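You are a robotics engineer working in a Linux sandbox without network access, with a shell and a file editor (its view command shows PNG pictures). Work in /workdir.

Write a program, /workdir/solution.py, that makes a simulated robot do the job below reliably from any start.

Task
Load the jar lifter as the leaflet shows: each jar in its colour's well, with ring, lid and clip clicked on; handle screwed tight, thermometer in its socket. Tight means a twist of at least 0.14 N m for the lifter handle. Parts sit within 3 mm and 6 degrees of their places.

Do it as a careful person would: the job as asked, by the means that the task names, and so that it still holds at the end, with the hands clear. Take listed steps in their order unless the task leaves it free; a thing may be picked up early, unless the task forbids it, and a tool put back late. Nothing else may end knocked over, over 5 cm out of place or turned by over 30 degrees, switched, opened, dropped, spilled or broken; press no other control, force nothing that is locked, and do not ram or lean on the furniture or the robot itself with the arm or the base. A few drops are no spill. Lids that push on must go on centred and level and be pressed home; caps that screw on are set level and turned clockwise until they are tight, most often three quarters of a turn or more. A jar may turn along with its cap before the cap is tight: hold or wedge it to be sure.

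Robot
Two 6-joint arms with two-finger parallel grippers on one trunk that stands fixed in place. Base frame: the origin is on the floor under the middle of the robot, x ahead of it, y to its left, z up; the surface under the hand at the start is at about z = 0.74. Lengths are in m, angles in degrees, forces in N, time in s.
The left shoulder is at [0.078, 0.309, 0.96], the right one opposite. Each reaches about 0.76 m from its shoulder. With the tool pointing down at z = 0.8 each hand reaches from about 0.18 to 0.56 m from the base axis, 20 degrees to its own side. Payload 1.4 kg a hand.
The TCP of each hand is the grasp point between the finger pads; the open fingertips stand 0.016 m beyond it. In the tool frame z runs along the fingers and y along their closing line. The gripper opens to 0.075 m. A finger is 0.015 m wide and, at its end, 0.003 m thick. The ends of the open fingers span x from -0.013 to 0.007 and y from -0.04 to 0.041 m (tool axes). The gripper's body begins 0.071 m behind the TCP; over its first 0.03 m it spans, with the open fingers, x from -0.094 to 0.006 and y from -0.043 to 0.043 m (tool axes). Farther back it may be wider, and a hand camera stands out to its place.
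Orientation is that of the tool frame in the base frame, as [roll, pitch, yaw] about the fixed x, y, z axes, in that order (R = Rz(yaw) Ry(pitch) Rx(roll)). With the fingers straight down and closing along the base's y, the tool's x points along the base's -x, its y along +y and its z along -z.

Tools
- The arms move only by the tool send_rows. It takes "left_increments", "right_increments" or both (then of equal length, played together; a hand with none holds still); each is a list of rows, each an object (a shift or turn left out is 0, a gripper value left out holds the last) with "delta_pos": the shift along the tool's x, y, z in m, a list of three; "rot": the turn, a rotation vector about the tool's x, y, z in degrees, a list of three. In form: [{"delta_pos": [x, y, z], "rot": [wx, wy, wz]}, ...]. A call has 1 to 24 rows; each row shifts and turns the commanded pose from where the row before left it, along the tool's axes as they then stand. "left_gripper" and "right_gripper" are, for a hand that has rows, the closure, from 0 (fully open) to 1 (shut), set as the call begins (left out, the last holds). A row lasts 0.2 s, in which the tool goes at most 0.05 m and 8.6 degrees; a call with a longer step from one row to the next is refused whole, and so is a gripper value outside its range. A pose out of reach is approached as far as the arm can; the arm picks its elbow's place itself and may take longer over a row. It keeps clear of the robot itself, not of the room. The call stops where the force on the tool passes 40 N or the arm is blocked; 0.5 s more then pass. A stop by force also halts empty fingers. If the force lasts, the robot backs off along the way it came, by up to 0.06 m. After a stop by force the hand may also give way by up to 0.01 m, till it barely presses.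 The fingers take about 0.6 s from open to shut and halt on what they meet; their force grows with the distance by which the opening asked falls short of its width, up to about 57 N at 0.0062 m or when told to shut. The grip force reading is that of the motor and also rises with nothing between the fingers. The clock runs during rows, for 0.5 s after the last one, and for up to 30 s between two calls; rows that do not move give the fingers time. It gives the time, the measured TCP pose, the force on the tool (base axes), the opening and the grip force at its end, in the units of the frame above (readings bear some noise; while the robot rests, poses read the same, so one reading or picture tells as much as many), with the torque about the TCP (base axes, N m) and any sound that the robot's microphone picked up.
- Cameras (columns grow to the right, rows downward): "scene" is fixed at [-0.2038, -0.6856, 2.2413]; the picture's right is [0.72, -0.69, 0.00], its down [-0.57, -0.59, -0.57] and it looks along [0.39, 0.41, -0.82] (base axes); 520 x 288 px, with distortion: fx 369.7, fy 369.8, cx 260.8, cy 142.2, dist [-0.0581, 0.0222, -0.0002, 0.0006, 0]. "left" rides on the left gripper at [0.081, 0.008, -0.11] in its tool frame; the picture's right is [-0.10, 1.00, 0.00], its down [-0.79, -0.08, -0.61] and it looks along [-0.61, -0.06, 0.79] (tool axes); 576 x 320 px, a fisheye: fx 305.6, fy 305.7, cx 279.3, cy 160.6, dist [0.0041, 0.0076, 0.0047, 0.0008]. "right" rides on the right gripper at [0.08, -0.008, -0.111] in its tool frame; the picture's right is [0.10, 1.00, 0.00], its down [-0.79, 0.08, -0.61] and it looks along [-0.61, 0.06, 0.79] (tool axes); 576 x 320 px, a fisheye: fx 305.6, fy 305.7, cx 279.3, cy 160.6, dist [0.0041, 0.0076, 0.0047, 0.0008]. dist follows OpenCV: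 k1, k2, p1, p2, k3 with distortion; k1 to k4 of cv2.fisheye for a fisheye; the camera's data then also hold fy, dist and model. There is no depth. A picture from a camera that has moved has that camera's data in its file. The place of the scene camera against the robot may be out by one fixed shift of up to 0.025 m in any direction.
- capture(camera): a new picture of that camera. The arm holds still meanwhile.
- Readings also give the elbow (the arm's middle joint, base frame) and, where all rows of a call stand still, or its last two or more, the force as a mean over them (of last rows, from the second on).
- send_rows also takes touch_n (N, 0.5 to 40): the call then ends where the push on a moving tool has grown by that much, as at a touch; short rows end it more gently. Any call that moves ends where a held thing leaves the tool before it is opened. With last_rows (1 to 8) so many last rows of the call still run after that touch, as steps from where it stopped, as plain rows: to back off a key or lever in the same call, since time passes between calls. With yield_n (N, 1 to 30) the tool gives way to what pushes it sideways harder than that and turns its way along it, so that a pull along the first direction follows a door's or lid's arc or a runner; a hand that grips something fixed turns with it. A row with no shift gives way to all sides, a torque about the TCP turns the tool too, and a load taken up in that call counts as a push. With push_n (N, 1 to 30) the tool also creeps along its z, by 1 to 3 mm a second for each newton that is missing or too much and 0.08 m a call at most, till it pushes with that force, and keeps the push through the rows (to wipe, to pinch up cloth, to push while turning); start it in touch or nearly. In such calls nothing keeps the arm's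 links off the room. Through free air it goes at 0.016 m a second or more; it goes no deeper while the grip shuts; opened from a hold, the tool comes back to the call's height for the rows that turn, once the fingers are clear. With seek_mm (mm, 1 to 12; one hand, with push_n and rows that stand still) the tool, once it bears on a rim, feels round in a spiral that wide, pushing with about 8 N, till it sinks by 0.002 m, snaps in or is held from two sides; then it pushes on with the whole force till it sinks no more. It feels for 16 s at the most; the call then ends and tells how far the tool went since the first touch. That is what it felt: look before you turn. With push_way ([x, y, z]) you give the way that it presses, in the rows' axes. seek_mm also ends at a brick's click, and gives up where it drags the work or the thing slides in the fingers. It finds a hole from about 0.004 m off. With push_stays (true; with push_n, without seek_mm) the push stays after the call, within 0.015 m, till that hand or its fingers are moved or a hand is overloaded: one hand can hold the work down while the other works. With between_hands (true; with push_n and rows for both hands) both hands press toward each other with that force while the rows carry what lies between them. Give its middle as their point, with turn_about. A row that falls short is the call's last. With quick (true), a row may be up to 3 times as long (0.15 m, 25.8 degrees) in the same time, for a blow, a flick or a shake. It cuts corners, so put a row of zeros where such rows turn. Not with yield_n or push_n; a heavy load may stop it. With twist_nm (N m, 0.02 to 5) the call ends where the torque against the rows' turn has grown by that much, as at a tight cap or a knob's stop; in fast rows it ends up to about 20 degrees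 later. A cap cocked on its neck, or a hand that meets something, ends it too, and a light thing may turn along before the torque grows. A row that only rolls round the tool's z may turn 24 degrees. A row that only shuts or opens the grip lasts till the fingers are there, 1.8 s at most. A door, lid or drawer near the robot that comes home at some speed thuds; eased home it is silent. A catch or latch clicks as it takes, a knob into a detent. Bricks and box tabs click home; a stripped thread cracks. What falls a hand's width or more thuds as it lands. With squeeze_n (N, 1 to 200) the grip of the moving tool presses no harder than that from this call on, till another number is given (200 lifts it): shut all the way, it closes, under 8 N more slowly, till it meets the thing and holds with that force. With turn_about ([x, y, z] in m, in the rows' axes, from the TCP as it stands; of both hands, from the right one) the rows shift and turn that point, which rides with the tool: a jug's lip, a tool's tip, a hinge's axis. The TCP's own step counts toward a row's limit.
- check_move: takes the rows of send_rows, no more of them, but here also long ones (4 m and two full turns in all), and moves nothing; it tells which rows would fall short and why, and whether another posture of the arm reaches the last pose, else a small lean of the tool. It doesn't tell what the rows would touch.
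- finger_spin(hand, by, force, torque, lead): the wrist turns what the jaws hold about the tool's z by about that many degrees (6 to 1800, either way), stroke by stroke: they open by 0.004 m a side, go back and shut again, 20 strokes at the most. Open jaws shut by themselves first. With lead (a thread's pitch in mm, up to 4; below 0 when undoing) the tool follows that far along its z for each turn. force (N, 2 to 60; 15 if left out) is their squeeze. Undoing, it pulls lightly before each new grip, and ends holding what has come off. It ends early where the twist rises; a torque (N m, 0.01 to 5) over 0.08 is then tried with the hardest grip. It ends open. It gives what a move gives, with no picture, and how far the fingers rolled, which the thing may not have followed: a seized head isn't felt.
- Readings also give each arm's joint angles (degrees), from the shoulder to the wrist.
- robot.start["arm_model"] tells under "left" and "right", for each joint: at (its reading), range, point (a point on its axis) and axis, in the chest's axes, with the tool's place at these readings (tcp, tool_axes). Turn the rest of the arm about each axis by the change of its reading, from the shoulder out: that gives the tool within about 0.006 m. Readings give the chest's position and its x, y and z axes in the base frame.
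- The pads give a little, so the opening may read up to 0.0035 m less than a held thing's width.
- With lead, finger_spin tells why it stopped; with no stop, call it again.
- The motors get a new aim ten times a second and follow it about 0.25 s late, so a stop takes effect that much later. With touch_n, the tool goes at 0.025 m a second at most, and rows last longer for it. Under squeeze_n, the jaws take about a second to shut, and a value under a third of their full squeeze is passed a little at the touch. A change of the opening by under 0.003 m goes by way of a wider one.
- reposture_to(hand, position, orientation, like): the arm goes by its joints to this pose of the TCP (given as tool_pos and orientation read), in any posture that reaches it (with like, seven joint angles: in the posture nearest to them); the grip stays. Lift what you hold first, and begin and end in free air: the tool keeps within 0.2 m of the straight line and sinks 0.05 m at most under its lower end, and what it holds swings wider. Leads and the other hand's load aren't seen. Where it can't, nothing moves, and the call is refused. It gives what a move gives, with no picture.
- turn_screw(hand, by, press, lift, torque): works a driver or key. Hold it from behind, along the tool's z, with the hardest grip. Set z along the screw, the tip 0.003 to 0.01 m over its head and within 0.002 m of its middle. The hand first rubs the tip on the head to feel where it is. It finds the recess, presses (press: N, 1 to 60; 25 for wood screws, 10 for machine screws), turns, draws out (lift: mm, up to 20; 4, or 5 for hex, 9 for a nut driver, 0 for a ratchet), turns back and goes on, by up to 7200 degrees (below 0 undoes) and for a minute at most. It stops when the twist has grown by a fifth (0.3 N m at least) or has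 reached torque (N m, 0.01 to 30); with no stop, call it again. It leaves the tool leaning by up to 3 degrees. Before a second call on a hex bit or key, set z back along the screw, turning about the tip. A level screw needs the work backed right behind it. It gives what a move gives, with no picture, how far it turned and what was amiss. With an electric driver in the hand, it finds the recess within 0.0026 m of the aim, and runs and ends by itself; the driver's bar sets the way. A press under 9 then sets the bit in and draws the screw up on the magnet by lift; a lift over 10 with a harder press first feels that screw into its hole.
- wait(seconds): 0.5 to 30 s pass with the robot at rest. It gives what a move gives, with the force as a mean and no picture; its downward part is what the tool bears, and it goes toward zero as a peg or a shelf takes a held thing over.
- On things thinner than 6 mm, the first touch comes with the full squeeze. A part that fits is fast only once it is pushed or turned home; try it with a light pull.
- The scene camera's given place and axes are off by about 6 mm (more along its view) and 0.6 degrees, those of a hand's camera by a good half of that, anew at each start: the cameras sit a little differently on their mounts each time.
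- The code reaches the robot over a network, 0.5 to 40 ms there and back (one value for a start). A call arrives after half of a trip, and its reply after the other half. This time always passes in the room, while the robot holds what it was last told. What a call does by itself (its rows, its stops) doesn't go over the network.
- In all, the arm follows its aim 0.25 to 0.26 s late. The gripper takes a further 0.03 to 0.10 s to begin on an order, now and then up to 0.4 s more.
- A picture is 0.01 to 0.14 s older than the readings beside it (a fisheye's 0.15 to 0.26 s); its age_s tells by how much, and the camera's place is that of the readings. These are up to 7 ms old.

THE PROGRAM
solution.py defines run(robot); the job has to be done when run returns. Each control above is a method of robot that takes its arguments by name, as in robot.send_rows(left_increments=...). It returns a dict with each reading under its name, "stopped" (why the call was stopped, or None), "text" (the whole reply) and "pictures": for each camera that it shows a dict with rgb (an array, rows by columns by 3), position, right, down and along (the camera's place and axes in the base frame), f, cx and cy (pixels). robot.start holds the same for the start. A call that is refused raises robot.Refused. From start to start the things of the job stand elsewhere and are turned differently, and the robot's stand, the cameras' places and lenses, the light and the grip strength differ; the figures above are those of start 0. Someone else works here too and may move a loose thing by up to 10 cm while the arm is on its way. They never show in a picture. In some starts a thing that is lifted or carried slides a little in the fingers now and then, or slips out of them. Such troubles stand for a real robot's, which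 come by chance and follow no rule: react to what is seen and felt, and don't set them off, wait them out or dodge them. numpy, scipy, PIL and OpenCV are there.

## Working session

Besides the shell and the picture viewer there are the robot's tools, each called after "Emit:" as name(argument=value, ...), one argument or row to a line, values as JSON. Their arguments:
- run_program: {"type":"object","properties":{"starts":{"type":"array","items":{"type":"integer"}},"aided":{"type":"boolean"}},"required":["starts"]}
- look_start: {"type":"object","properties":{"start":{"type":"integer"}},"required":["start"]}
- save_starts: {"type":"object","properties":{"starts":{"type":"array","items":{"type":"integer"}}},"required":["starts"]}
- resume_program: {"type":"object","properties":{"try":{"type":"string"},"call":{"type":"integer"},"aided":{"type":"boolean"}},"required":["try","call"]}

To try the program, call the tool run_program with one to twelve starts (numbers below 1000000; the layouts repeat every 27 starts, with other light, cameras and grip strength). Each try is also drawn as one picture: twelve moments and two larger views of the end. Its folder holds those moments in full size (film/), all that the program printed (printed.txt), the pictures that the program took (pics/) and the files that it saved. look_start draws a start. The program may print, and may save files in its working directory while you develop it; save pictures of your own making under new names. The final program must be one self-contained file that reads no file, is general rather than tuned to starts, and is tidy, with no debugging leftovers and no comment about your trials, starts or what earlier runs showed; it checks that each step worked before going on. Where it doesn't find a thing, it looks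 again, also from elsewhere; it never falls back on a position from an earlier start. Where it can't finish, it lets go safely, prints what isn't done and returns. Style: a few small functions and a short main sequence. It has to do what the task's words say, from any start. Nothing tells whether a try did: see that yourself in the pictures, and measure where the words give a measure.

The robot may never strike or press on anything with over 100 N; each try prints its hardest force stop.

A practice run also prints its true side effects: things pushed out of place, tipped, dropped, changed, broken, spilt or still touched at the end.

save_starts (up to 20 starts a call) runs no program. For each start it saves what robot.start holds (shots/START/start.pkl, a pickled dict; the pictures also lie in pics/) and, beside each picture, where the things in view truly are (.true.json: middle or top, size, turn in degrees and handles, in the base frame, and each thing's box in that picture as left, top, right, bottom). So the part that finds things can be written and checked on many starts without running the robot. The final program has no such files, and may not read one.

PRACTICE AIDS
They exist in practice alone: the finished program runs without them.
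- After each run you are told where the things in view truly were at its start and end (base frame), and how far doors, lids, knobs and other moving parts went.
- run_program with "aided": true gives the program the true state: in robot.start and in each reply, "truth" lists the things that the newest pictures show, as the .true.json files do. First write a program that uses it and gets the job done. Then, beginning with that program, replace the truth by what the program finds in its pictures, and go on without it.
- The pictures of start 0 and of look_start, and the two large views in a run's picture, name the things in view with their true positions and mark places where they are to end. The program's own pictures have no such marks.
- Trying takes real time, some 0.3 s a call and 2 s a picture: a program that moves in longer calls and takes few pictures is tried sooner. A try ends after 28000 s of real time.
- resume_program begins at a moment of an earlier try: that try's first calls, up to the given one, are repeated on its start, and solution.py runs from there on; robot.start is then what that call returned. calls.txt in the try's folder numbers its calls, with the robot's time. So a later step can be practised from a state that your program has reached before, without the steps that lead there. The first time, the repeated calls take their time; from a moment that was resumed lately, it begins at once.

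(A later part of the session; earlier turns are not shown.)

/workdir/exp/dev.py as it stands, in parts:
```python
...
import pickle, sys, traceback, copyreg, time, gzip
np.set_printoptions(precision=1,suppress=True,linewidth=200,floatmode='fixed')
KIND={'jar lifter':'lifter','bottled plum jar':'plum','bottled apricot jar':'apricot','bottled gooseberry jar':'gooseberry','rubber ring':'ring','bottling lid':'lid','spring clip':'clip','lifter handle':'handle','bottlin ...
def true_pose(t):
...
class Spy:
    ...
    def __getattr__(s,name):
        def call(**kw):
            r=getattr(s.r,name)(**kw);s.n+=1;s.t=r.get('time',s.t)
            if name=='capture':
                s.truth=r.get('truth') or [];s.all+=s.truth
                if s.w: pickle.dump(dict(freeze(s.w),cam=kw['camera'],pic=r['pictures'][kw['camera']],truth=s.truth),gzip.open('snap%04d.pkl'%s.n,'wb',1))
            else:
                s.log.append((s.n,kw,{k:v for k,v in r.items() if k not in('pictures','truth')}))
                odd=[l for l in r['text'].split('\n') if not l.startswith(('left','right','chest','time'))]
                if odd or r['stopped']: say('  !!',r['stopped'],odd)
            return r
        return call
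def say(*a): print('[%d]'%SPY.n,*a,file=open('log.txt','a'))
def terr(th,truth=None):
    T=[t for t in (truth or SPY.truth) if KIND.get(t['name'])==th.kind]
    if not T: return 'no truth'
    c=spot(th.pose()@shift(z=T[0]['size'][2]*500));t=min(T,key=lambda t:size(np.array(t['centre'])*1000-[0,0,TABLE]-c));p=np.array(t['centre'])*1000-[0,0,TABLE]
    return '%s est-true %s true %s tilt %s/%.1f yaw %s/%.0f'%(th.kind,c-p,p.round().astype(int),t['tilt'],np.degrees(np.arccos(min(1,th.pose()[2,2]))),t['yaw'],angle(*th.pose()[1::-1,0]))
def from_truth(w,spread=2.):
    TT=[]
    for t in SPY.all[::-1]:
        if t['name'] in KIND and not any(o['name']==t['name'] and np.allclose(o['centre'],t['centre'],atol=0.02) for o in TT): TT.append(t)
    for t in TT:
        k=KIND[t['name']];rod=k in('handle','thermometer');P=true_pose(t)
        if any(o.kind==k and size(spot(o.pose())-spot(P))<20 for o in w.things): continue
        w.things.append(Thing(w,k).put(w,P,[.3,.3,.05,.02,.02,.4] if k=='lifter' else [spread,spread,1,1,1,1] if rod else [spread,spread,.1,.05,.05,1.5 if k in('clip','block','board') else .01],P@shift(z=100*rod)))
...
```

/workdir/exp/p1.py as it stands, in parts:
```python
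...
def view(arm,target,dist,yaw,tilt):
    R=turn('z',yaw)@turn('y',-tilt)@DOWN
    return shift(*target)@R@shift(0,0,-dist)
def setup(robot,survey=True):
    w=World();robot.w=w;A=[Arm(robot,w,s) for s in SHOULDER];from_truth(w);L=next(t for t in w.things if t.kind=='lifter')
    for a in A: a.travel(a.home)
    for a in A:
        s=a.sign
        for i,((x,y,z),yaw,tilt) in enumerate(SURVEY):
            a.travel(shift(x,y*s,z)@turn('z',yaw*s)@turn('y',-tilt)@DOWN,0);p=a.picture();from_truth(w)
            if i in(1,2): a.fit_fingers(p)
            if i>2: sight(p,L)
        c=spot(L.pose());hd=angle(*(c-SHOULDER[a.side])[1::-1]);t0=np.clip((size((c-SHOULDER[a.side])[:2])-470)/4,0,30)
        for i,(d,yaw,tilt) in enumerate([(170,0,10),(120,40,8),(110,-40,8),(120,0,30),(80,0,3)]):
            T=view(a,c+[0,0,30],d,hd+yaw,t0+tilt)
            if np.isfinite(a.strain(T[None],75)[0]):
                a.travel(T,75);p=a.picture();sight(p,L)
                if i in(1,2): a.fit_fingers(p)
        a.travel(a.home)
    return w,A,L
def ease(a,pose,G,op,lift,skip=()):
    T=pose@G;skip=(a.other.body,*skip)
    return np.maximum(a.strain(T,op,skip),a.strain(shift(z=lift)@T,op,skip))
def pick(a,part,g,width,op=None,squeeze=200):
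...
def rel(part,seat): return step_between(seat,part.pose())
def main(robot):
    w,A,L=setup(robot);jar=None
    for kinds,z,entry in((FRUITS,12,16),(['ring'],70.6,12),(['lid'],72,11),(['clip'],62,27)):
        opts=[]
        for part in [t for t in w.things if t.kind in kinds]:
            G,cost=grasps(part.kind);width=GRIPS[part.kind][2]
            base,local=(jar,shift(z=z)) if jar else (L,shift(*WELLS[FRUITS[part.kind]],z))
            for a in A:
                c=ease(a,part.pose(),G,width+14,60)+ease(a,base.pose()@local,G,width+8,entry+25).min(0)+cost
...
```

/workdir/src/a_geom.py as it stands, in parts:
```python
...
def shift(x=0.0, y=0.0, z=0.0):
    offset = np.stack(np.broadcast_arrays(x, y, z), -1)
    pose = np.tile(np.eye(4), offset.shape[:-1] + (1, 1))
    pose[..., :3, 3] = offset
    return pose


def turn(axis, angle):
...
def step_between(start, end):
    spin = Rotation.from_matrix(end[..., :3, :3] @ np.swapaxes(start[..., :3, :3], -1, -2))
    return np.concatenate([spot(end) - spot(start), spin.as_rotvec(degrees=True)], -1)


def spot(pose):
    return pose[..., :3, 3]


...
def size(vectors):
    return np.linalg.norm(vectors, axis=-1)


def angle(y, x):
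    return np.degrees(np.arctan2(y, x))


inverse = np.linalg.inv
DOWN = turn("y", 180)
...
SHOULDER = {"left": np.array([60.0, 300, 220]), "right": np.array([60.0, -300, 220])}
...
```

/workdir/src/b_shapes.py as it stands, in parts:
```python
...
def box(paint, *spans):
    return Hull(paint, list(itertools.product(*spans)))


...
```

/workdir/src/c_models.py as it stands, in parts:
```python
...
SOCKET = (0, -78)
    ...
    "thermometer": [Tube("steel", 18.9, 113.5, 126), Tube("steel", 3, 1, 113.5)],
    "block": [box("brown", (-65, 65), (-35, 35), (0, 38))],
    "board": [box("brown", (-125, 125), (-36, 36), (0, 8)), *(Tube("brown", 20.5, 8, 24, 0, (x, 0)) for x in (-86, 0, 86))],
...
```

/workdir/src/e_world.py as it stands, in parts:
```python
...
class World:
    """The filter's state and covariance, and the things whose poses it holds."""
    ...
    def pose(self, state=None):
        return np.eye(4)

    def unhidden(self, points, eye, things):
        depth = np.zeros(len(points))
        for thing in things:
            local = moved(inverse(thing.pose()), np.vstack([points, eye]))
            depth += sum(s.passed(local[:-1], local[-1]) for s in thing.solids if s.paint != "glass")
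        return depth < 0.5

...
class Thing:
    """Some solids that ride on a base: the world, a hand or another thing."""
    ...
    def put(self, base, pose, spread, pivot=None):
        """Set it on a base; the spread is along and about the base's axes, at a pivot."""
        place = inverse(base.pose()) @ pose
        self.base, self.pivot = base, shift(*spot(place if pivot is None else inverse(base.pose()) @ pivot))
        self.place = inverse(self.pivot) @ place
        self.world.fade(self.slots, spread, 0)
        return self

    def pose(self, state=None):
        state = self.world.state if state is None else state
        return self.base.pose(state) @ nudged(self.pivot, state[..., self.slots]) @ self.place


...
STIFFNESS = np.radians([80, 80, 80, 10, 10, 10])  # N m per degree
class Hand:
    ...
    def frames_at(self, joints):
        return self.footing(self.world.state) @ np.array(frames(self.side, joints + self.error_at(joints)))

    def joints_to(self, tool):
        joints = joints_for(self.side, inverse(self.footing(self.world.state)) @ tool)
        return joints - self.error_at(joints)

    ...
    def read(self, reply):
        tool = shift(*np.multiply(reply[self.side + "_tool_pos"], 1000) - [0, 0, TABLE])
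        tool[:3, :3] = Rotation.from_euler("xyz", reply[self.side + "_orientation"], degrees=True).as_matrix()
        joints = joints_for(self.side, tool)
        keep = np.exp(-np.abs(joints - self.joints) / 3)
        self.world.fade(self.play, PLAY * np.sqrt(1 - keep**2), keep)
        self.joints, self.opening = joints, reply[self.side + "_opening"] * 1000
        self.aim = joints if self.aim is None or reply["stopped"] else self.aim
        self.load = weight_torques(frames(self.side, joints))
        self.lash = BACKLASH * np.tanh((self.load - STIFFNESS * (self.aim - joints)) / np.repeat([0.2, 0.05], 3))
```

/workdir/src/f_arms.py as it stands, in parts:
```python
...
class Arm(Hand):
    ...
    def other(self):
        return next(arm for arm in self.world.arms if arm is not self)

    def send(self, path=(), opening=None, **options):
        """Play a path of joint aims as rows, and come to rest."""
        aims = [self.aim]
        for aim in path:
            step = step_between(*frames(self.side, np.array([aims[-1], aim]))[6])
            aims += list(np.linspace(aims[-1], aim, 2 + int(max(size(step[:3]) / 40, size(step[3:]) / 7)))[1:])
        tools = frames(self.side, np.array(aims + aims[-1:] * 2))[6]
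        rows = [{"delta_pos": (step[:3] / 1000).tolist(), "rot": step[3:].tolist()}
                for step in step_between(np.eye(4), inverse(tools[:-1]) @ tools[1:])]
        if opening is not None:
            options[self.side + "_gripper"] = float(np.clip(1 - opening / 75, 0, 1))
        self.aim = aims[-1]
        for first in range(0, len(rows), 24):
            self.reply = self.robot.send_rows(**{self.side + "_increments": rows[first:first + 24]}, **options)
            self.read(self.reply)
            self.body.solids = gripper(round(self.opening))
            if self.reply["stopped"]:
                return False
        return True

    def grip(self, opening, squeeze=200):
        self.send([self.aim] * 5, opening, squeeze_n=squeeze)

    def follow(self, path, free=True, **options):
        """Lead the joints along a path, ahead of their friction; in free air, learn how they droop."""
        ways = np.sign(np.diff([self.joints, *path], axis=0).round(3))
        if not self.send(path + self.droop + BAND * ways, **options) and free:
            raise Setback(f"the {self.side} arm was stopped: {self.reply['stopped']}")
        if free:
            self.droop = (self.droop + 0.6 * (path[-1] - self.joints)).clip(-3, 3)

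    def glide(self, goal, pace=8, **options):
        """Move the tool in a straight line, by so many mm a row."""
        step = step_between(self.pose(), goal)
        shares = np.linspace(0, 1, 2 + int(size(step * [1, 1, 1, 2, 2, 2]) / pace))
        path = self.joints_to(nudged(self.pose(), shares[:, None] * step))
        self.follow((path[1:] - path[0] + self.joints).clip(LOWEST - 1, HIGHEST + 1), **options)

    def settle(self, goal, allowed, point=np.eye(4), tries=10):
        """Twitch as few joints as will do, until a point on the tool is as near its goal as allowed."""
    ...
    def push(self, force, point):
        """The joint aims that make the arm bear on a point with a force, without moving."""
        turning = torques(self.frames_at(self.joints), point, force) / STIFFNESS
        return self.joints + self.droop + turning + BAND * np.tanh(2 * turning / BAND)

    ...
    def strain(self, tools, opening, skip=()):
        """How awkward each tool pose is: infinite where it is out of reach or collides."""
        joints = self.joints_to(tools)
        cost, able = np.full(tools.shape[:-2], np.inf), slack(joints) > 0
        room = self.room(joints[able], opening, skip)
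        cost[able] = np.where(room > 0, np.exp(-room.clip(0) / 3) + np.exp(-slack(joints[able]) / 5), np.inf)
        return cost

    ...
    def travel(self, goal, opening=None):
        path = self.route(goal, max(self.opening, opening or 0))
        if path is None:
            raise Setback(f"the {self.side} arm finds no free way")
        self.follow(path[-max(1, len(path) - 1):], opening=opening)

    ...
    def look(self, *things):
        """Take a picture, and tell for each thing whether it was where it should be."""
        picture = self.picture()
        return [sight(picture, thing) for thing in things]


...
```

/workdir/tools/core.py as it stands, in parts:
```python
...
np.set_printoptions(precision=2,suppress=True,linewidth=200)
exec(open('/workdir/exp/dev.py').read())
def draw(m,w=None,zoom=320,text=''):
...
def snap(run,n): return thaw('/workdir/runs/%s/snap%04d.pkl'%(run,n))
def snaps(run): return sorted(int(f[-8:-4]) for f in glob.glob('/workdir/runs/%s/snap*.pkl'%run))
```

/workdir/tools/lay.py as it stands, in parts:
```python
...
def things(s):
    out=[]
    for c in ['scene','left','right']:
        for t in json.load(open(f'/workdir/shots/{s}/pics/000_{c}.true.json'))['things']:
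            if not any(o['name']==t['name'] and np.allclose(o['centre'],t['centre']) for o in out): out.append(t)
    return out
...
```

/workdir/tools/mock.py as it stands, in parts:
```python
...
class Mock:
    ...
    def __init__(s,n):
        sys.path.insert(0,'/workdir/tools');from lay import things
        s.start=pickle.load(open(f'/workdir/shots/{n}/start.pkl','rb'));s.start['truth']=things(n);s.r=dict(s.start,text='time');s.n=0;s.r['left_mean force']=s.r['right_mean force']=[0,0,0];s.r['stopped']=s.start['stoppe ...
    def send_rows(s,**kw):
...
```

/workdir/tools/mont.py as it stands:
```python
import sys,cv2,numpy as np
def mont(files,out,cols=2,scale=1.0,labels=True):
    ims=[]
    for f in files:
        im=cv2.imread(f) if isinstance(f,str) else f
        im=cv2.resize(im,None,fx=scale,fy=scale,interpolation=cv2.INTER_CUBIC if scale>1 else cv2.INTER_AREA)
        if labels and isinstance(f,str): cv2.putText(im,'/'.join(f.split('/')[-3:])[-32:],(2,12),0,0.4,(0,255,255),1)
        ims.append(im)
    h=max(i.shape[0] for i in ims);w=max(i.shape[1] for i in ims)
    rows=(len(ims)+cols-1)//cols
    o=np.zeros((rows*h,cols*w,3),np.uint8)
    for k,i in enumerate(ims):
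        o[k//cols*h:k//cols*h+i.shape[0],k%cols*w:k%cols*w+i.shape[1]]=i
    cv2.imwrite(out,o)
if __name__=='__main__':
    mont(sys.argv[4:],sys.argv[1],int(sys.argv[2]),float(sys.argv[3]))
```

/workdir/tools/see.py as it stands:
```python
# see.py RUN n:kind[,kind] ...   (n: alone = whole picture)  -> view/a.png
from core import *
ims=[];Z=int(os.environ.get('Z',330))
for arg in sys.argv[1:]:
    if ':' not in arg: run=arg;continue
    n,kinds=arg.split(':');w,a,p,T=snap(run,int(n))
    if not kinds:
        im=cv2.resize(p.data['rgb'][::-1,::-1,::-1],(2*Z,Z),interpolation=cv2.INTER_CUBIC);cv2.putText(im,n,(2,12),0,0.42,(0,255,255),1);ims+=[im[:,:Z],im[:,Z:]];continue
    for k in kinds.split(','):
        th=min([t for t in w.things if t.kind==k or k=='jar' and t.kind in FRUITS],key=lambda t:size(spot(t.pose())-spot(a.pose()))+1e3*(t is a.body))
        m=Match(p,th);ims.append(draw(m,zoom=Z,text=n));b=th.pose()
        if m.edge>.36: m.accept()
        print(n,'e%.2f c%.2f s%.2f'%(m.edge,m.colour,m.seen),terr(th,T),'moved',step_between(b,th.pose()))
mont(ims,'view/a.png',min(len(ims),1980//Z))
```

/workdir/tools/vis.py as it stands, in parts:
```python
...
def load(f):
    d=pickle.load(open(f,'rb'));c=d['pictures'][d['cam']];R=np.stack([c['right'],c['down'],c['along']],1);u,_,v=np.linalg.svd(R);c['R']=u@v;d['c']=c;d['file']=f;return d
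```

```bash
cd /workdir && sed 's/True/T/g;s/False/F/g;s/  */ /g' runs/014_start2/log.txt | cut -c1-190
```

```text
[47] PLAN apricot left 5.4309227896540495 (np.int64(8), np.int64(7))
[50] [T] apricot est-true [0.2 0.2 0.0] true [635 275 41] tilt 0/0.0 yaw -125.0/-125
[52] [T] apricot est-true [0.0 0.1 0.0] true [635 275 41] tilt 0/0.0 yaw -125.0/-125
[63] settled F [ 2.3 -0.2 2.0 -0.2 -0.9 0.1]
[65] gripped 55.199999999999996 56.1 [-2.4 0.4 0.6 -0.1 0.5 -0.0]
[67] [T] apricot est-true [1.1 0.5 0.1] true [623 276 73] tilt 3/2.7 yaw -125.0/-125 inhand [ 1.5 -0.0 -0.7 -0.0 0.2 0.0] 55.199999999999996
[69] [T, T] apricot est-true [ 0.5 -1.1 1.0] true [427 -36 99] tilt 0/0.0 yaw -158.0/-158 [ 3.4 -1.2 46.5 -0.0 -0.0 -0.2]
[71] [T, T] pred [-1.0 1.4 18.5 0.1 0.4 -0.0] seen [-1.1 1.9 18.5 0.1 0.4 0.0]
[73] [T, T] pred [-0.1 0.7 18.6 -0.4 0.4 0.6] seen [-0.2 0.3 18.6 -0.4 0.3 0.6]
[74] [T, T] pred [-0.2 0.3 18.6 -0.4 0.3 0.6] seen [-0.2 0.3 18.6 -0.4 0.3 0.6]
[75] [T, T] pred [-0.2 0.3 18.6 -0.4 0.3 0.6] seen [-0.2 0.3 18.5 -0.4 0.3 0.6]
[75] apricot est-true [ 0.2 -0.3 1.0] true [424 -35 71] tilt 1/0.5 yaw -157.0/-157 | lifter est-true [ 0.0 0.0 -0.0] true [453 19 21] tilt 0/0.0 yaw -88.0/-88
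[76] down 15 [-0.2 0.0 15.0 -0.2 -0.1 0.1] [0.14, 0.35, -1.57]
[77] down 11 [ 0.1 -1.4 10.1 -0.1 -0.2 -0.0] [-1.71, 1.45, -1.73]
[78] down 7 [ 0.5 -0.4 6.1 0.0 -0.2 0.0] [0.31, -0.23, -1.74]
[79] down 3 [-0.2 -0.6 2.4 -0.0 -0.3 -0.1] [0.19, -0.21, -1.66]
[80] down -1 [ 1.7 -2.0 1.1 -0.4 -0.5 0.1] [-0.82, -0.15, -0.47]
[81] down -5 [ 1.6 -2.0 0.6 -0.4 -0.5 0.1] [-2.05, 0.63, 3.32]
[82] apricot est-true [ 0.6 -0.8 0.4] true [425 -37 54] tilt 0/0.7 yaw -158.0/-158 [ 1.7 -2.2 0.9 -0.4 -0.5 0.1]
[83] push 3 [ 1.9 -1.3 0.7 -0.3 -0.5 0.2] [-0.44, 0.23, 3.43]
[85] apricot est-true [ 0.3 -0.7 0.8] true [425 -37 54] tilt 0/0.6 yaw -158.0/-158 [ 1.4 -2.1 1.3 -0.4 -0.5 0.1]
[88] [T, T] apricot est-true [-0.2 0.2 0.6] true [425 -37 53] tilt 0/1.0 yaw -158.0/-88 | lifter est-true [ 0.0 0.0 -0.0] true [453 19 21] tilt 0/0.0 yaw -88.0/-88 [-0.1 -0.6 0.1 0.4 0.9 -0.
[91] PLAN ring right 0.353338366512196 (np.int64(6), np.int64(2))
[94] [T] ring est-true [ 0.5 -0.9 -0.0] true [ 454 -314 22] tilt 0/0.0 yaw -91.0/-91
[96] [T] ring est-true [ 0.4 -0.9 -0.0] true [ 454 -314 22] tilt 0/0.0 yaw -91.0/-91
[98] settled T [-1.0 -0.6 0.3 -0.1 0.2 -0.4]
[100] gripped 55.1 15.6 [-1.9 -0.3 -0.3 0.0 0.4 0.1]
[102] [T] ring est-true [ 0.4 -1.1 0.6] true [ 451 -314 68] tilt 1/0.6 yaw -91.0/-91 inhand [ 0.5 -0.1 -0.6 -0.1 -0.0 0.1] 55.1
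[105] [T, T, T] ring est-true [-0.3 0.4 0.3] true [426 -37 121] tilt 1/0.8 yaw 42.0/42 [ 0.7 0.2 36.5 -0.0 -0.2 0.1]
[107] [T, T, T] pred [ 1.2 1.4 18.7 0.5 -0.5 0.0] seen [ 1.0 1.0 18.5 0.4 -0.4 0.0]
[109] [T, T, T] pred [ 0.1 0.3 15.6 0.1 -0.1 -0.3] seen [ 0.2 0.3 15.9 0.1 -0.3 -0.2]
[111] [T, T, T] pred [ 0.1 -0.2 15.8 0.0 -0.2 -0.8] seen [-0.0 -0.2 15.8 0.1 -0.2 -0.8]
[112] [T, T, T] pred [-0.0 -0.2 15.8 0.1 -0.2 -0.8] seen [ 0.0 -0.3 15.8 0.1 -0.2 -0.8]
[112] ring est-true [-0.1 -0.1 -0.3] true [425 -37 101] tilt 1/0.7 yaw 41.0/42 | apricot est-true [-0.6 0.3 0.8] true [425 -37 53] tilt 0/0.9 yaw -158.0/-88
[113] down 11 [ 0.1 0.3 10.5 -0.2 -0.0 -0.0] [-0.28, -0.11, 0.39]
[114] down 7 [ 0.3 -0.7 8.2 -0.2 -0.0 0.1] [-0.05, 0.45, 0.97]
[115] down 3 [ 1.0 0.1 2.7 -0.1 -0.2 0.1] [-0.22, 0.25, 0.52]
[116] down -1 [-0.3 0.3 1.8 -0.3 0.0 0.1] [-0.06, 0.27, 2.99]
[117] down -5 [ 0.4 -0.5 1.4 -0.1 -0.2 -0.0] [0.31, 1.01, 5.95]
[118] ring est-true [-0.2 0.1 -0.2] true [426 -37 87] tilt 1/0.7 yaw 42.0/42 [ 0.9 -0.0 1.9 0.0 -0.3 -0.1]
[119] push 3 [ 0.9 0.7 2.1 -0.0 -0.3 -0.1] [-0.04, 0.18, 4.79]
[120] push 6 [-0.1 1.1 1.5 -0.2 -0.0 0.1] [-0.49, -0.72, 7.7]
[121] push 10 [-0.6 0.5 1.0 -0.4 0.2 0.1] [-0.79, -0.42, 11.4]
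[122] push 15 [-1.9 -3.2 -1.3 -1.1 0.7 0.0] [1.11, -0.62, 16.12]
[123] push 20 [-3.7 -5.6 -3.0 -1.9 1.2 0.1] [0.79, -0.51, 21.62]
[124] push 25 [-6.0 -6.9 -5.5 -2.4 1.9 0.2] [0.43, -0.92, 27.0]
[126] ring est-true [-0.3 0.2 -2.5] true [423 -40 88] tilt 4/2.1 yaw 42.0/43 [-2.2 -3.1 0.6 -1.9 0.6 0.3]
[129] [T, T, T] ring est-true [-0.3 0.2 1.0] true [424 -37 86] tilt 0/0.3 yaw 40.0/-88 | apricot est-true [ 0.4 -0.7 0.8] true [424 -36 53] tilt 0/0.9 yaw -158.0/-88 [-1.1 0.1 2.1 -0.4 -0.6 
[131] PLAN lid right 1.1642877611796596 (np.int64(19), np.int64(4))
[134] [T] lid est-true [ 1.7 -0.9 0.0] true [ 541 -262 7] tilt 0/0.0 yaw 87.0/87
[136] [T] lid est-true [ 1.5 -1.2 0.0] true [ 541 -262 7] tilt 0/0.0 yaw 87.0/87
[143] settled T [ 0.1 0.5 0.7 -0.3 0.1 -0.3]
[145] gripped 51.7 55.5 [-0.0 -0.3 0.1 0.1 0.0 -0.0]
[147] [T] lid est-true [ 2.3 -1.2 0.1] true [ 540 -262 54] tilt 0/0.7 yaw 87.0/87 inhand [-0.1 -0.1 -0.1 -0.6 0.2 0.2] 51.7
[149] [T, T, T] lid est-true [-0.3 -0.5 0.4] true [430 -33 129] tilt 1/1.2 yaw 73.0/73 [ 4.9 3.4 37.6 0.8 -0.7 0.2]
[151] [T, T, T] pred [-1.9 -0.2 15.9 -0.3 -0.0 -0.2] seen [-1.7 -0.0 16.1 -0.2 0.0 -0.2]
[153] [T, T, T] pred [-0.8 0.9 16.1 -0.4 -0.5 -3.3] seen [-0.8 -0.0 15.9 -0.6 -0.4 -3.2]
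[155] [T, T, T] pred [-0.2 -0.4 16.0 -0.5 -0.4 -4.1] seen [-0.4 -0.0 16.1 -0.4 -0.3 -4.0]
[157] [T, T, T] pred [-1.1 -0.3 16.2 -0.5 -0.2 -3.9] seen [-1.1 -0.3 16.2 -0.5 -0.1 -3.9]
[159] [T, T, T] pred [ 0.4 -0.8 16.1 -0.5 -0.5 -5.6] seen [-0.0 -0.5 16.0 -0.5 -0.4 -5.6]
[159] lid est-true [-0.3 -0.2 0.7] true [425 -37 107] tilt 0/0.4 yaw 67.0/67 | apricot est-true [ 0.2 -0.6 0.7] true [424 -36 53] tilt 0/0.8 yaw -158.0/-88
[160] down 10 [-2.1 -1.7 10.3 -0.7 0.1 -0.5] [-0.81, -0.4, 0.03]
[161] down 6 [-0.7 0.3 8.1 -0.1 -0.1 -0.4] [0.23, 0.48, 0.73]
[162] down 2 [-1.5 -0.0 4.5 -0.2 -0.0 -0.4] [-0.02, 0.86, 0.46]
[163] down -2 [-1.2 -0.1 4.0 -0.2 -0.0 -0.4] [-0.4, 0.41, 3.6]
[164] lid est-true [-0.9 0.4 0.1] true [425 -37 96] tilt 0/0.7 yaw 72.0/72 [-0.6 0.2 4.4 -0.1 -0.1 -0.5]
[165] push 3 [-0.3 0.3 4.1 -0.0 -0.4 -0.4] [0.02, 0.58, 4.85]
[166] push 6 [-0.8 0.3 4.2 -0.1 -0.4 -0.3] [1.5, 1.26, 8.31]
[167] push 10 [-0.4 -0.7 3.9 -0.2 -0.4 -0.4] [1.56, 0.84, 12.84]
[168] push 15 [-0.8 -1.5 3.3 -0.3 -0.5 -0.3] [2.02, 1.0, 17.76]
[169] push 20 [-1.5 -2.0 2.8 -0.5 -0.4 -0.4] [0.58, 0.05, 22.18]
[170] push 25 [-3.0 -3.0 1.1 -0.8 -0.1 -0.3] [0.19, -0.68, 26.56]
[172] lid est-true [-1.1 0.2 -0.2] true [425 -37 96] tilt 0/0.4 yaw 72.0/72 [-0.7 -0.1 4.1 0.1 -0.6 -0.4]
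[175] [T, T, T] lid est-true [-0.7 0.3 0.8] true [425 -37 95] tilt 0/0.1 yaw 72.0/-88 | apricot est-true [ 0.2 -0.6 0.7] true [424 -36 53] tilt 0/0.8 yaw -158.0/-88 [-0.4 0.0 4.1 -0.2 -0.9 -
[177] PLAN clip left inf (np.int64(0), np.int64(0))
[177] cpu 21.881204558
```

```bash
cd /workdir && sed 's/True/T/g;s/False/F/g;s/  */ /g' runs/014_start19/log.txt | cut -c1-190 | head -7; grep -h '!!' runs/014_start*/log.txt | cut -c1-250; grep -A3 -e 'PLAN' runs/014_start7/log.txt | cut -c1-150; grep -e gripped -e 'push 25' runs/014_start7/log.txt; python3 -c "
import sys;sys.path.insert(0,'tools')
from core import *
print(snaps('014_start19')[:26])"; Z=490 python3 tools/see.py 014_start2 9: 014_start19 51:
```

```text
[47] PLAN gooseberry right 4.1179596343684395 (np.int64(22), np.int64(2))
[51] [F] gooseberry est-true [ 16.0 -49.0 0.0] true [225 178 41] tilt 0/0.0 yaw -171.0/-174
[53] [F] gooseberry est-true [ 16.0 -49.0 0.0] true [225 178 41] tilt 0/0.0 yaw -171.0/-174
[64] settled F [ -2.4 -1.6 -25.1 -0.3 0.4 0.1]
[66] gripped 0.0 42.1 [ 0.3 -0.4 -2.1 0.0 -0.2 -0.1]
[68] [F] gooseberry est-true [ 16.3 -46.4 67.1] true [225 178 41] tilt 0/0.5 yaw -171.0/-173 inhand [0.0 0.0 0.0 0.0 0.0 0.0] 0.0
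[70] [T, F] gooseberry est-true [ 126.5 -274.5 73.0] true [225 178 41] tilt 0/1.2 yaw -171.0/151 [ 8.0 6.4 60.5 1.1 0.3 0.6]
[47] PLAN apricot left 4.33397105841134 (np.int64(5), np.int64(2))
[50] [True] apricot est-true [-0.1  0.3  0.0] true [337 199  41] tilt 0/0.0 yaw -91.0/-91
[52] [True] apricot est-true [-0.5  0.2  0.0] true [337 199  41] tilt 0/0.0 yaw -91.0/-91
[54] settled True [-0.8 -0.5 -0.1  0.1  0.1 -0.1]
--
[85] PLAN ring right 0.30441760771487436 (np.int64(8), np.int64(2))
[88] [True] ring est-true [ 0.3 -0.7  0.0] true [ 377 -303   22] tilt 0/0.0 yaw -94.0/-94
[90] [True] ring est-true [ 0.3 -0.7  0.0] true [ 377 -303   22] tilt 0/0.0 yaw -94.0/-94
[91] settled True [-0.5 -1.0 -0.1 -0.0  0.1 -0.3]
--
[125] PLAN lid right 1.0110470018750985 (np.int64(16), np.int64(2))
[127] [True] lid est-true [ 1.4 -0.6  0.0] true [ 399 -514    7] tilt 0/0.0 yaw 86.0/86
[129] [True] lid est-true [ 1.4 -0.5  0.0] true [ 399 -514    7] tilt 0/0.0 yaw 86.0/86
[133] settled True [ 0.2 -0.2  0.3 -0.0 -0.2 -0.0]
--
[166] PLAN clip left inf (np.int64(0), np.int64(0))
[166] cpu 24.007564846
[56] gripped 55.1 60.1 [ 0.0 -0.1 -0.1 -0.0 -0.0  0.0]
[93] gripped 54.4 16.6 [-0.9 -0.4 -1.9  0.0  0.1 -0.3]
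[117] push 25 [-5.5 -4.8 -5.4 -2.4  1.6  0.4] [-0.1, -0.15, 26.12]
[135] gripped 51.7 60.5 [-0.3  0.5  0.1  0.1  0.1  0.0]
[159] push 25 [-2.3 -1.4  0.5 -0.4  0.4  0.2] [-0.27, -0.51, 26.43]
[5, 7, 9, 11, 13, 15, 17, 19, 21, 23, 27, 29, 31, 33, 35, 37, 39, 41, 43, 45, 51, 53, 65, 68, 70, 72]
```

```bash
cd /workdir && python3 - <<'E'
import sys;sys.path.insert(0,'tools')
from core import *
best=[]
for run in ['014_start2','014_start7']:
  for n in snaps(run):
    w,a,p,T=snap(run,n);t=p.tint;m=(abs(t[...,0])<.06)&(abs(t[...,1])<.08)&(t[...,2]>4.4);m[:200]=0;best.append((m.sum(),run,n))
best.sort(reverse=True);print(best[:6])
# rectify the leaflet from the survey views
ims=[]
for run,n in [('014_start2',9),('014_start2',11)]:
    w,a,p,T=snap(run,n);ims.append(cv2.resize(p.data['rgb'][::-1,::-1,::-1][:200,40:540],None,fx=2,fy=2,interpolation=cv2.INTER_CUBIC))
mont(ims,'view/a.png',2)
E
ls view
```

```text
[(np.int64(30928), '014_start7', 31), (np.int64(26020), '014_start7', 33), (np.int64(24909), '014_start7', 43), (np.int64(19817), '014_start7', 29), (np.int64(17548), '014_start2', 64), (np.int64(16677), '014_start2', 23)]
a.png
b.png
cal.pkl
cal2.pkl
fits.pkl
kin.pkl
lay_a.png
lay_b.png
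lif.pkl
mounts.pkl
r4.png
r5.png
```

View /workdir/view/a.png

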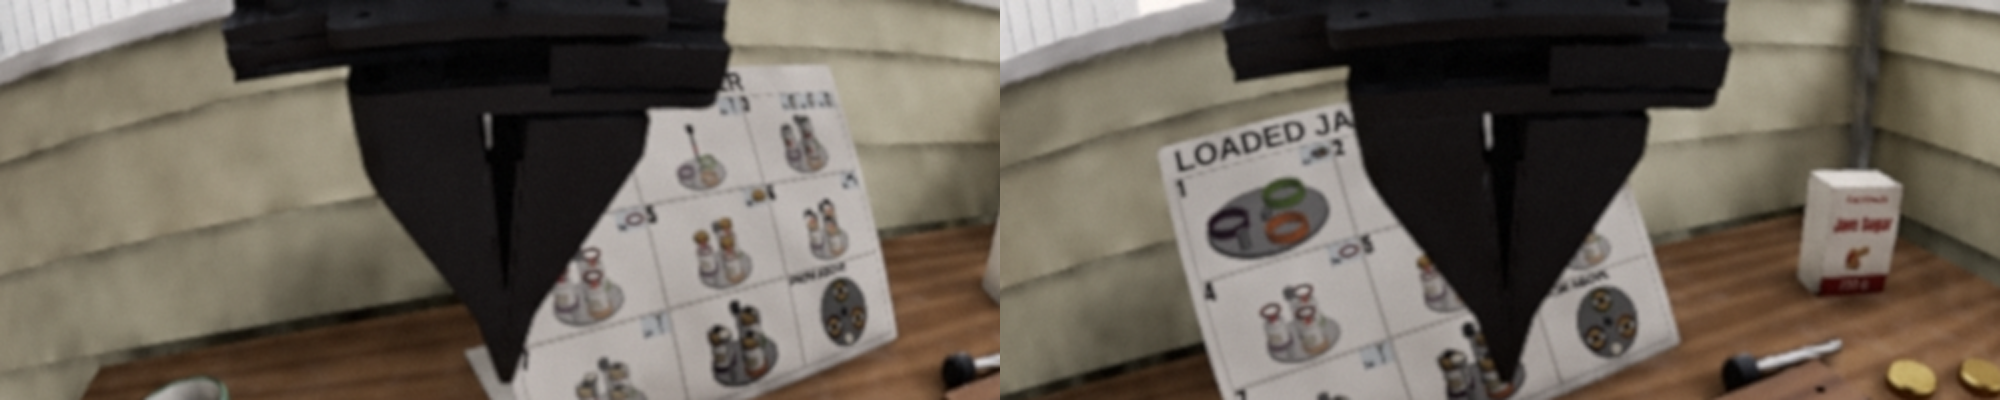

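```bash
cd /workdir && ls runs/014_start19/film; sed -n 47,53p runs/014_start19/calls.txt; python3 - <<'E'
import sys;sys.path.insert(0,'tools')
from core import *
L=pickle.load(open('runs/014_start19/log.pkl','rb'))
for n,kw,r in L:
    if 48<=n<=58: print(n,len(kw.get('right_increments',[])),r['right_tool_pos'],r['right_orientation'],r['right_force'],r['right_joint angles'])
print([r['text'] for n,kw,r in L if n==58][0].split('right_elbow')[1])
print(L[-1][2]['text'].split('left_elbow')[1])
F=sorted(glob.glob('runs/014_start19/film/*.png'));ims=[cv2.imread(f) for f in F];print([i.shape for i in ims][-3:])
mont([cv2.resize(ims[i],(960,540)) for i in (3,-1)],'view/a.png',2)
E
```

```text
00_0s.png
01_28s.png
02_51s.png
03_78s.png
04_113s.png
05_133s.png
06_170s.png
07_206s.png
08_257s.png
09_327s.png
10_389s.png
11_470s.png
47 99.1 s send_rows
48 105.3 s send_rows
49 110.7 s send_rows
50 113.0 s send_rows
51 113.1 s capture
52 115.0 s send_rows
53 115.0 s capture
48 24 [0.3953, -0.3214, 0.9402] [-179.6, 2.1, -143.9] [-2.2, -0.3, -0.4] [0.3, 20.4, 0.0, 89.2, 68.5, 89.1, -35.8]
49 24 [0.3286, 0.0398, 0.8814] [-179.0, 1.7, -52.1] [0.4, -1.4, 0.1] [56.7, 40.1, 0.0, 72.6, 65.8, 88.7, -71.2]
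50 9 [0.2311, 0.1338, 0.8646] [-178.3, 1.7, -25.0] [-1.0, -2.0, 0.7] [73.3, 46.9, 0.0, 64.6, 66.5, 88.6, -81.6]
52 6 [0.2368, 0.138, 0.8374] [-177.7, 0.9, -25.0] [-0.5, 0.4, 0.1] [73.1, 49.3, 0.0, 66.8, 61.4, 89.4, -81.8]
54 10 [0.2372, 0.1393, 0.8313] [-177.3, 1.1, -25.1] [-1.1, -0.3, 2.3] [73.1, 49.6, 0.0, 67.7, 59.8, 89.3, -81.8]
55 3 [0.2372, 0.1393, 0.8312] [-177.3, 1.1, -25.1] [0.0, 0.0, 1.5] [73.1, 49.6, 0.0, 67.7, 59.8, 89.3, -81.8]
56 3 [0.2372, 0.1393, 0.8312] [-177.3, 1.1, -25.1] [-0.8, 0.0, 1.6] [73.1, 49.6, 0.0, 67.7, 59.8, 89.3, -81.8]
57 3 [0.2373, 0.1393, 0.8311] [-177.3, 1.1, -25.1] [0.8, 0.2, 2.3] [73.1, 49.6, 0.0, 67.8, 59.8, 89.3, -81.8]
58 3 [0.2374, 0.1393, 0.831] [-177.3, 1.1, -25.1] [-0.8, -0.2, 2.6] [73.0, 49.6, 0.0, 67.8, 59.8, 89.3, -81.8]
: [0.1241, -0.089, 1.1309]
right joints allow a turn about the tool's z of: [0.0, -30.0]
chest position: [-0.0002, -0.0001, 0.9599]
chest axes: [[1.0, 0.0, 0.0], [0.0, 1.0, 0.0], [0.0, 0.0, 1.0]]
: [0.081, 0.329, 1.224]
right_tool_pos: [0.1281, 0.0022, 0.8801]
right_orientation: [-176.8, -21.4, -177.8]
right_force: [-1.4, -1.6, -0.7]
right_torque: [0.01, -0.02, 0.0]
right_opening: 0.0
right_finger_force: 38.3
right_joint angles: [61.8, 28.3, 0.0, 99.3, 66.4, 73.4, 56.9]
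right_elbow: [0.129, -0.1722, 1.192]
right hand out of reach, approached as far as the arm can: row 2 (row 2: the arm would meet the robot's body; short by 0.003 m and 0.0 degrees)
right joints allow a turn about the tool's z of: [60.0, -180.0]
chest position: [-0.0002, -0.0001, 0.9599]
chest axes: [[1.0, 0.0, 0.0], [0.0, 1.0, 0.0], [0.0, 0.0, 1.0]]
[(400, 640, 3), (400, 640, 3), (400, 640, 3)]
```

View /workdir/view/a.png

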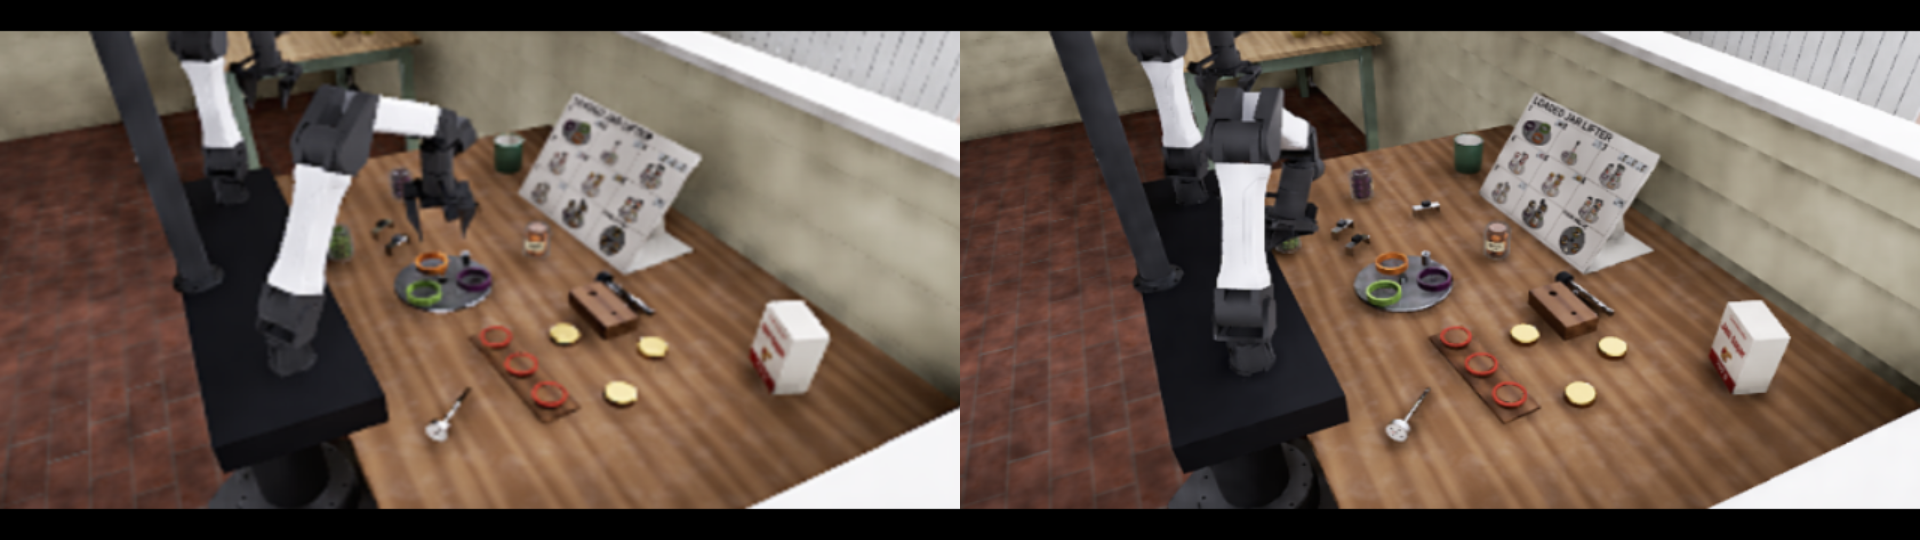

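```bash
cd /workdir
python3 - <<'E'
s=open('src/e_world.py').read()
s=s.replace('''        self.aim = joints if self.aim is None or reply["stopped"] else self.aim
''','''        self.halted = reply["stopped"] or "out of reach" * ("out of reach" in reply["text"])
        self.aim = joints if self.aim is None or self.halted else self.aim
''')
open('src/e_world.py','w').write(s)
s=open('src/f_arms.py').read()
s=s.replace('''if self.reply["stopped"]:''','''if self.halted:''').replace("{self.reply['stopped']}","{self.halted}")
open('src/f_arms.py','w').write(s)
s=open('src/c_models.py').read()
s=s.replace('''    "block":''','''    "shelf": [box("black", (-120, 140), (-460, 460), (90, 165))],
    "block":''')
open('src/c_models.py','w').write(s)
s=open('exp/dev.py').read()
s=s.replace("if not l.startswith(('left','right','chest','time'))]","if 'out of reach' in l or not l.startswith(('left','right','chest','time'))]")
s=s.replace("def say(*a): print('[%d]'%SPY.n,*a,file=open('log.txt','a'))","def say(*a): print('[%d]'%SPY.n,' '.join(' '.join('%.2f'%x if isinstance(x,float) else str(x) for x in a).split(' ')).replace('True','T').replace('False','F').replace('   ',' ').replace('  ',' ').replace('  ',' ').replace('[ ','['),file=open('log.txt','a'))")
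s=s.replace("floatmode='fixed')","floatmode='fixed',legacy='1.25')")
open('exp/dev.py','w').write(s)
s=open('exp/p1.py').read()
s=s[:s.index('def main')].replace("from_truth(w);L=","w.things.append(Thing(w,'shelf').put(w,np.eye(4),.01));from_truth(w);L=")
open('exp/common.py','w').write(s)
s=open('tools/mock.py').read()
s=s.replace("s.r['stopped']=s.start['stopped']=None","s.r['stopped']=s.start['stopped']=None;s.start.pop('time')")
open('tools/mock.py','w').write(s)
E
cat > exp/p2.py <<'E'
LEANS=np.array([-90,-75,-60,-50,-42,42,50,60,75,90.])
def rodgrasps(kind):
    return shift(z={'handle':134.5,'thermometer':120}[kind])@turn('z',np.arange(0,360,10))[:,None]@turn('y',-LEANS)@DOWN@shift(2,0,-6)
def observe(o,target,things,n=2):
    hd=angle(*(target-SHOULDER[o.side])[1::-1])
    C=[(d,hd+y,t) for d in(70,110,160) for y in range(-90,91,15) for t in(15,30,45,55)]
    T=np.array([view(o,target,*c) for c in C]);cost=o.strain(T,75);ok=np.isfinite(cost)
    room=np.zeros(len(T));room[ok]=o.room(o.joints_to(T[ok]),75)
    eyes=spot(T@o.lens);ok&=room>12
    for i in np.flatnonzero(ok): ok[i]=o.world.unhidden(np.array([target,target-[0,0,12]]),eyes[i],[t for t in o.world.things if t not in(o.body,*things)]).all()
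    rays=(eyes-target)/size(eyes-target)[:,None];info=(np.eye(3)-rays[:,:,None]*rays[:,None])*(200/size(eyes-target))[:,None,None]**2
    I=np.flatnonzero(ok);var=np.trace(inverse(info[I,None]+info[I]+1e-3*np.eye(3))[...,:2,:2],axis1=2,axis2=3)+cost[I,None]+cost[I]
    for i in I[list(np.unravel_index(var.argmin(),var.shape))]:
        o.travel(T[i],75);say('observer',C[i][0],C[i][1]-hd,C[i][2],o.look(*things),terr(things[-1]))
def twist(a):
    ch=a.frames_at(a.joints+np.eye(7,6,-1)/100)[6];J=step_between(ch[0],ch[1:])*100*[57.3/1000]*1 if 0 else step_between(ch[0],ch[1:])*100*np.repeat([.0573,1],3)
    return np.linalg.solve(J,STIFFNESS*(a.aim-a.droop-a.joints))
def rodplan(w,A,L,kind,signs=(1,-1)):
    part=next(t for t in w.things if t.kind==kind);G=rodgrasps(kind);local=shift(z=25.2) if kind=='handle' else shift(*SOCKET,25);opts=[]
    for a in A:
        c=ease(a,part.pose(),G,50,50)+ease(a,L.pose()@local,G,48,40).min(0)+abs(LEANS)/60+(LEANS<0)+np.where(np.isin(np.sign(LEANS),signs),0,np.inf)
        i=np.unravel_index(c.argmin(),c.shape);opts.append((c[i],a,part,G[i],local,LEANS[i[1]]))
    return min(opts,key=lambda o:o[0])
def main(robot):
    w,A,L=setup(robot)
    for kind,entry in(('handle',10),('thermometer',17)):
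        c,a,part,g,local,lean=rodplan(w,A,L,kind);say('PLAN',kind,a.side,c,lean)
        if not np.isfinite(c): continue
        pick(a,part,g,36);a.glide(shift(z=40)@a.pose())
        inh=lambda:inverse(a.pose())@part.pose()
        S=turn('z',np.arange(0,360,5));c=ease(a,L.pose()@local,S@inverse(inh()),48,40,(part,));spin=S[c.argmin()];say('seat cost',c.min(),np.flatnonzero(np.isfinite(c))*5,c.argmin()*5)
        seat=lambda up=0:L.pose()@local@spin@shift(z=up)
        a.travel(seat(entry+20)@inverse(inh()));a.glide(seat(entry+8)@inverse(inh()),4);T=[L,part]
        say(a.look(*T),terr(part),rel(part,seat()));o=a.other
        observe(o,spot(seat(entry+15)),T)
        for k in range(8):
            a.settle(seat(entry+3)@inverse(inh()),[.5,.5,1.5,1.5,1.5,5],inh(),4)
            b=rel(part,seat());s=a.look(*T);m=rel(part,seat());s+=o.look(*T);say(s,'pred',b[:3],'own',m[:3],'seen',rel(part,seat()))
            if k>0 and size(rel(part,seat())[:2])<.6: break
        say(terr(part))
        for up in np.arange(entry-1,-8,-3):
            a.glide(seat(up)@inverse(inh()),1,free=False);say('down',up,rel(part,seat()),a.reply[a.side+'_mean force'])
        for F in (2,5):
            a.send(np.linspace(a.aim,a.push([0,0,-F],spot(part.pose())),4)[1:]);say('push',F,rel(part,seat()),a.reply[a.side+'_mean force'])
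        o.look(*T);say(terr(part),rel(part,seat()));up=rel(part,seat())[2]
        if kind=='handle':
            o.travel(o.home)
            for ang in range(10,100,10):
                goal=seat(up-3)@turn('z',-ang)@inverse(inh())
                if not np.isfinite(a.strain(goal[None],48,(part,))[0]): break
                a.glide(goal,4,free=False);say('turn',ang,rel(part,seat()),twist(a)*[1,1,1,100,100,100])
        a.send([a.joints+a.droop]);a.grip(52);a.held=None;part.put(L,L.pose()@local@shift(z=up),[.7,.7,5,2,2,.01]);a.glide(a.pose()@shift(z=-35));say('released',a.look(*T),terr(part),terr(L),rel(part,L.pose()@local))
        if kind=='handle':
            a.travel(a.home);sp=np.arange(0,360,10);tl=np.arange(0,50,5.);G=shift(z=136)@turn('z',sp)[:,None]@turn('y',-tl)@DOWN@shift(2,0,-4);best=[]
            for b in A:
                ok=np.isfinite(ease(b,part.pose()@shift(z=-3),G,48,8))
                run=np.cumprod([np.roll(ok,k,0) for k in range(13)],0).sum(0)*np.isfinite(b.strain(part.pose()@G@shift(z=-30),48));sc=run-tl/5;i=np.unravel_index(sc.argmax(),sc.shape);best.append((sc[i],b,G[i],run[i],tl[i[1]]))
            _,a,g,n,tilt=max(best,key=lambda o:o[0]);say('screw with',a.side,n,tilt);axis=lambda:L.pose()@local@shift(z=up)
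            a.travel(axis()@g@shift(z=-30),48);a.look(*T);a.glide(axis()@g);hot=0
            for stroke in range(10):
                a.settle(axis()@g,[1,1,2,2,2,4],tries=4);a.grip(0);out=[]
                for ang in range(10,10*n,10):
                    a.glide(axis()@shift(z=-2)@turn('z',-ang)@g,4,free=False);tw=twist(a);out.append((tw[5]*100,a.reply[a.side+'_torque'][2]*100));hot+=tw[5]<-.3
                    if hot>5: break
                say('stroke',np.array(out).T.round().astype(int).tolist(),tw[:3]);a.send([a.joints+a.droop]);a.grip(48)
                a.follow(a.joints_to(axis()@turn('z',-np.arange(ang-5,-1,-5.))@g));say(a.look(*T),terr(part),terr(L));up=rel(part,L.pose()@local)[2]
                if hot>5: break
            a.glide(a.pose()@shift(z=-30))
        a.travel(a.home);a.other.travel(a.other.home)
E
cat > tools/feas.py <<'E'
from core import *
from lay import things
exec(open('/workdir/exp/common.py').read());exec(open('/workdir/exp/p2.py').read())
class S: pass
for s in range(27):
    SPY=S();SPY.all=things(s);w=World();A=[Arm(Dummy,w,x) for x in SHOULDER];w.things.append(Thing(w,'shelf').put(w,np.eye(4),.01));from_truth(w);L=next(t for t in w.things if t.kind=='lifter');out=[]
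    for k in('handle','thermometer'):
        for sg in(1,-1):
            if any(t.kind==k for t in w.things):
                c,a,_,_,_,lean=rodplan(w,A,L,k,(sg,));out.append('%s %s %.1f %d'%(k[0],a.side[0],c,lean) if np.isfinite(c) else '-')
    print(s,any(t.kind=='block' for t in w.things),out)
E
python3 tools/feas.py
```

```text
Traceback (most recent call last):
  File "/workdir/tools/feas.py", line 6, in <module>
    SPY=S();SPY.all=things(s);w=World();A=[Arm(Dummy,w,x) for x in SHOULDER];w.things.append(Thing(w,'shelf').put(w,np.eye(4),.01));from_truth(w);L=next(t for t in w.things if t.kind=='lifter');out=[]
                                                                                                                                    ~~~~~~~~~~^^^
  File "<string>", line 37, in from_truth
NameError: name 'SPY' is not defined. Did you mean: 'Spy'?
```

```bash
cd /workdir && sed -i 's/^from core import \*/exec(open("\/workdir\/tools\/core.py").read())/' tools/feas.py && python3 tools/feas.py
```

```text
0 False ['-', 'h r 2.2 -50', 't r 0.8 42', 't l 1.8 -42']
1 False ['-', '-', 't r 1.6 75', 't r 3.1 -75']
2 False ['-', '-', '-', 't l 2.2 -42']
3 False ['-', '-', 't r 1.3 42', 't r 1.9 -42']
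4 False ['-', 'h l 2.9 -60', '-', '-']
5 False ['-', '-', 't r 1.2 42', 't r 1.9 -42']
6 False ['-', '-', 't r 0.8 42', 't r 2.3 -60']
7 False ['-', '-', '-', 't r 1.8 -42']
8 False ['-', '-', '-', 't r 2.2 -50']
9 False ['h r 1.6 75', '-', '-', '-']
10 False ['-', '-', '-', 't r 1.9 -42']
11 False ['-', '-', 't r 1.3 60', 't r 1.8 -42']
12 False ['-', 'h r 2.2 -50', '-', 't r 1.9 -42']
13 False ['-', 'h r 2.1 -42', '-', 't r 1.8 -42']
14 False ['-', 'h l 2.3 -50', 't r 1.0 50', 't r 1.8 -42']
15 False ['-', '-', '-', 't l 1.8 -42']
16 False ['-', '-', 't r 1.4 75', 't r 2.4 -60']
17 False ['-', '-', '-', 't r 2.2 -42']
18 False ['-', '-', 't r 1.4 75', '-']
19 False ['-', '-', 't r 1.1 42', 't r 2.1 -50']
20 False ['-', '-', '-', '-']
21 False ['h r 2.6 90', '-', '-', '-']
22 False ['-', 'h r 2.2 -50', '-', '-']
23 False ['-', '-', 't r 0.8 42', 't r 2.1 -50']
24 False ['-', '-', 't r 1.8 60', 't r 2.4 -50']
25 False ['h r 2.6 90', '-', '-', '-']
26 False ['-', 'h l 2.2 -50', '-', '-']
```

```bash
cd /workdir && sed -i 's/exp\/dev.py "/exp\/dev.py exp\/common.py "/' mk && ./mk exp/p2.py && rm -f /tmp/mock/*; python3 tools/mock.py 0; tail -5 /tmp/mock/log.txt | cut -c1-200
```

```text
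Setback('the right arm finds no free way')
mock ok 142 217.49999999999977
 File "/workdir/solution.py", line 690, in travel
 raise Setback(f"the {self.side} arm finds no free way")
<run_path>.Setback: the right arm finds no free way

[142] cpu 29.43
```

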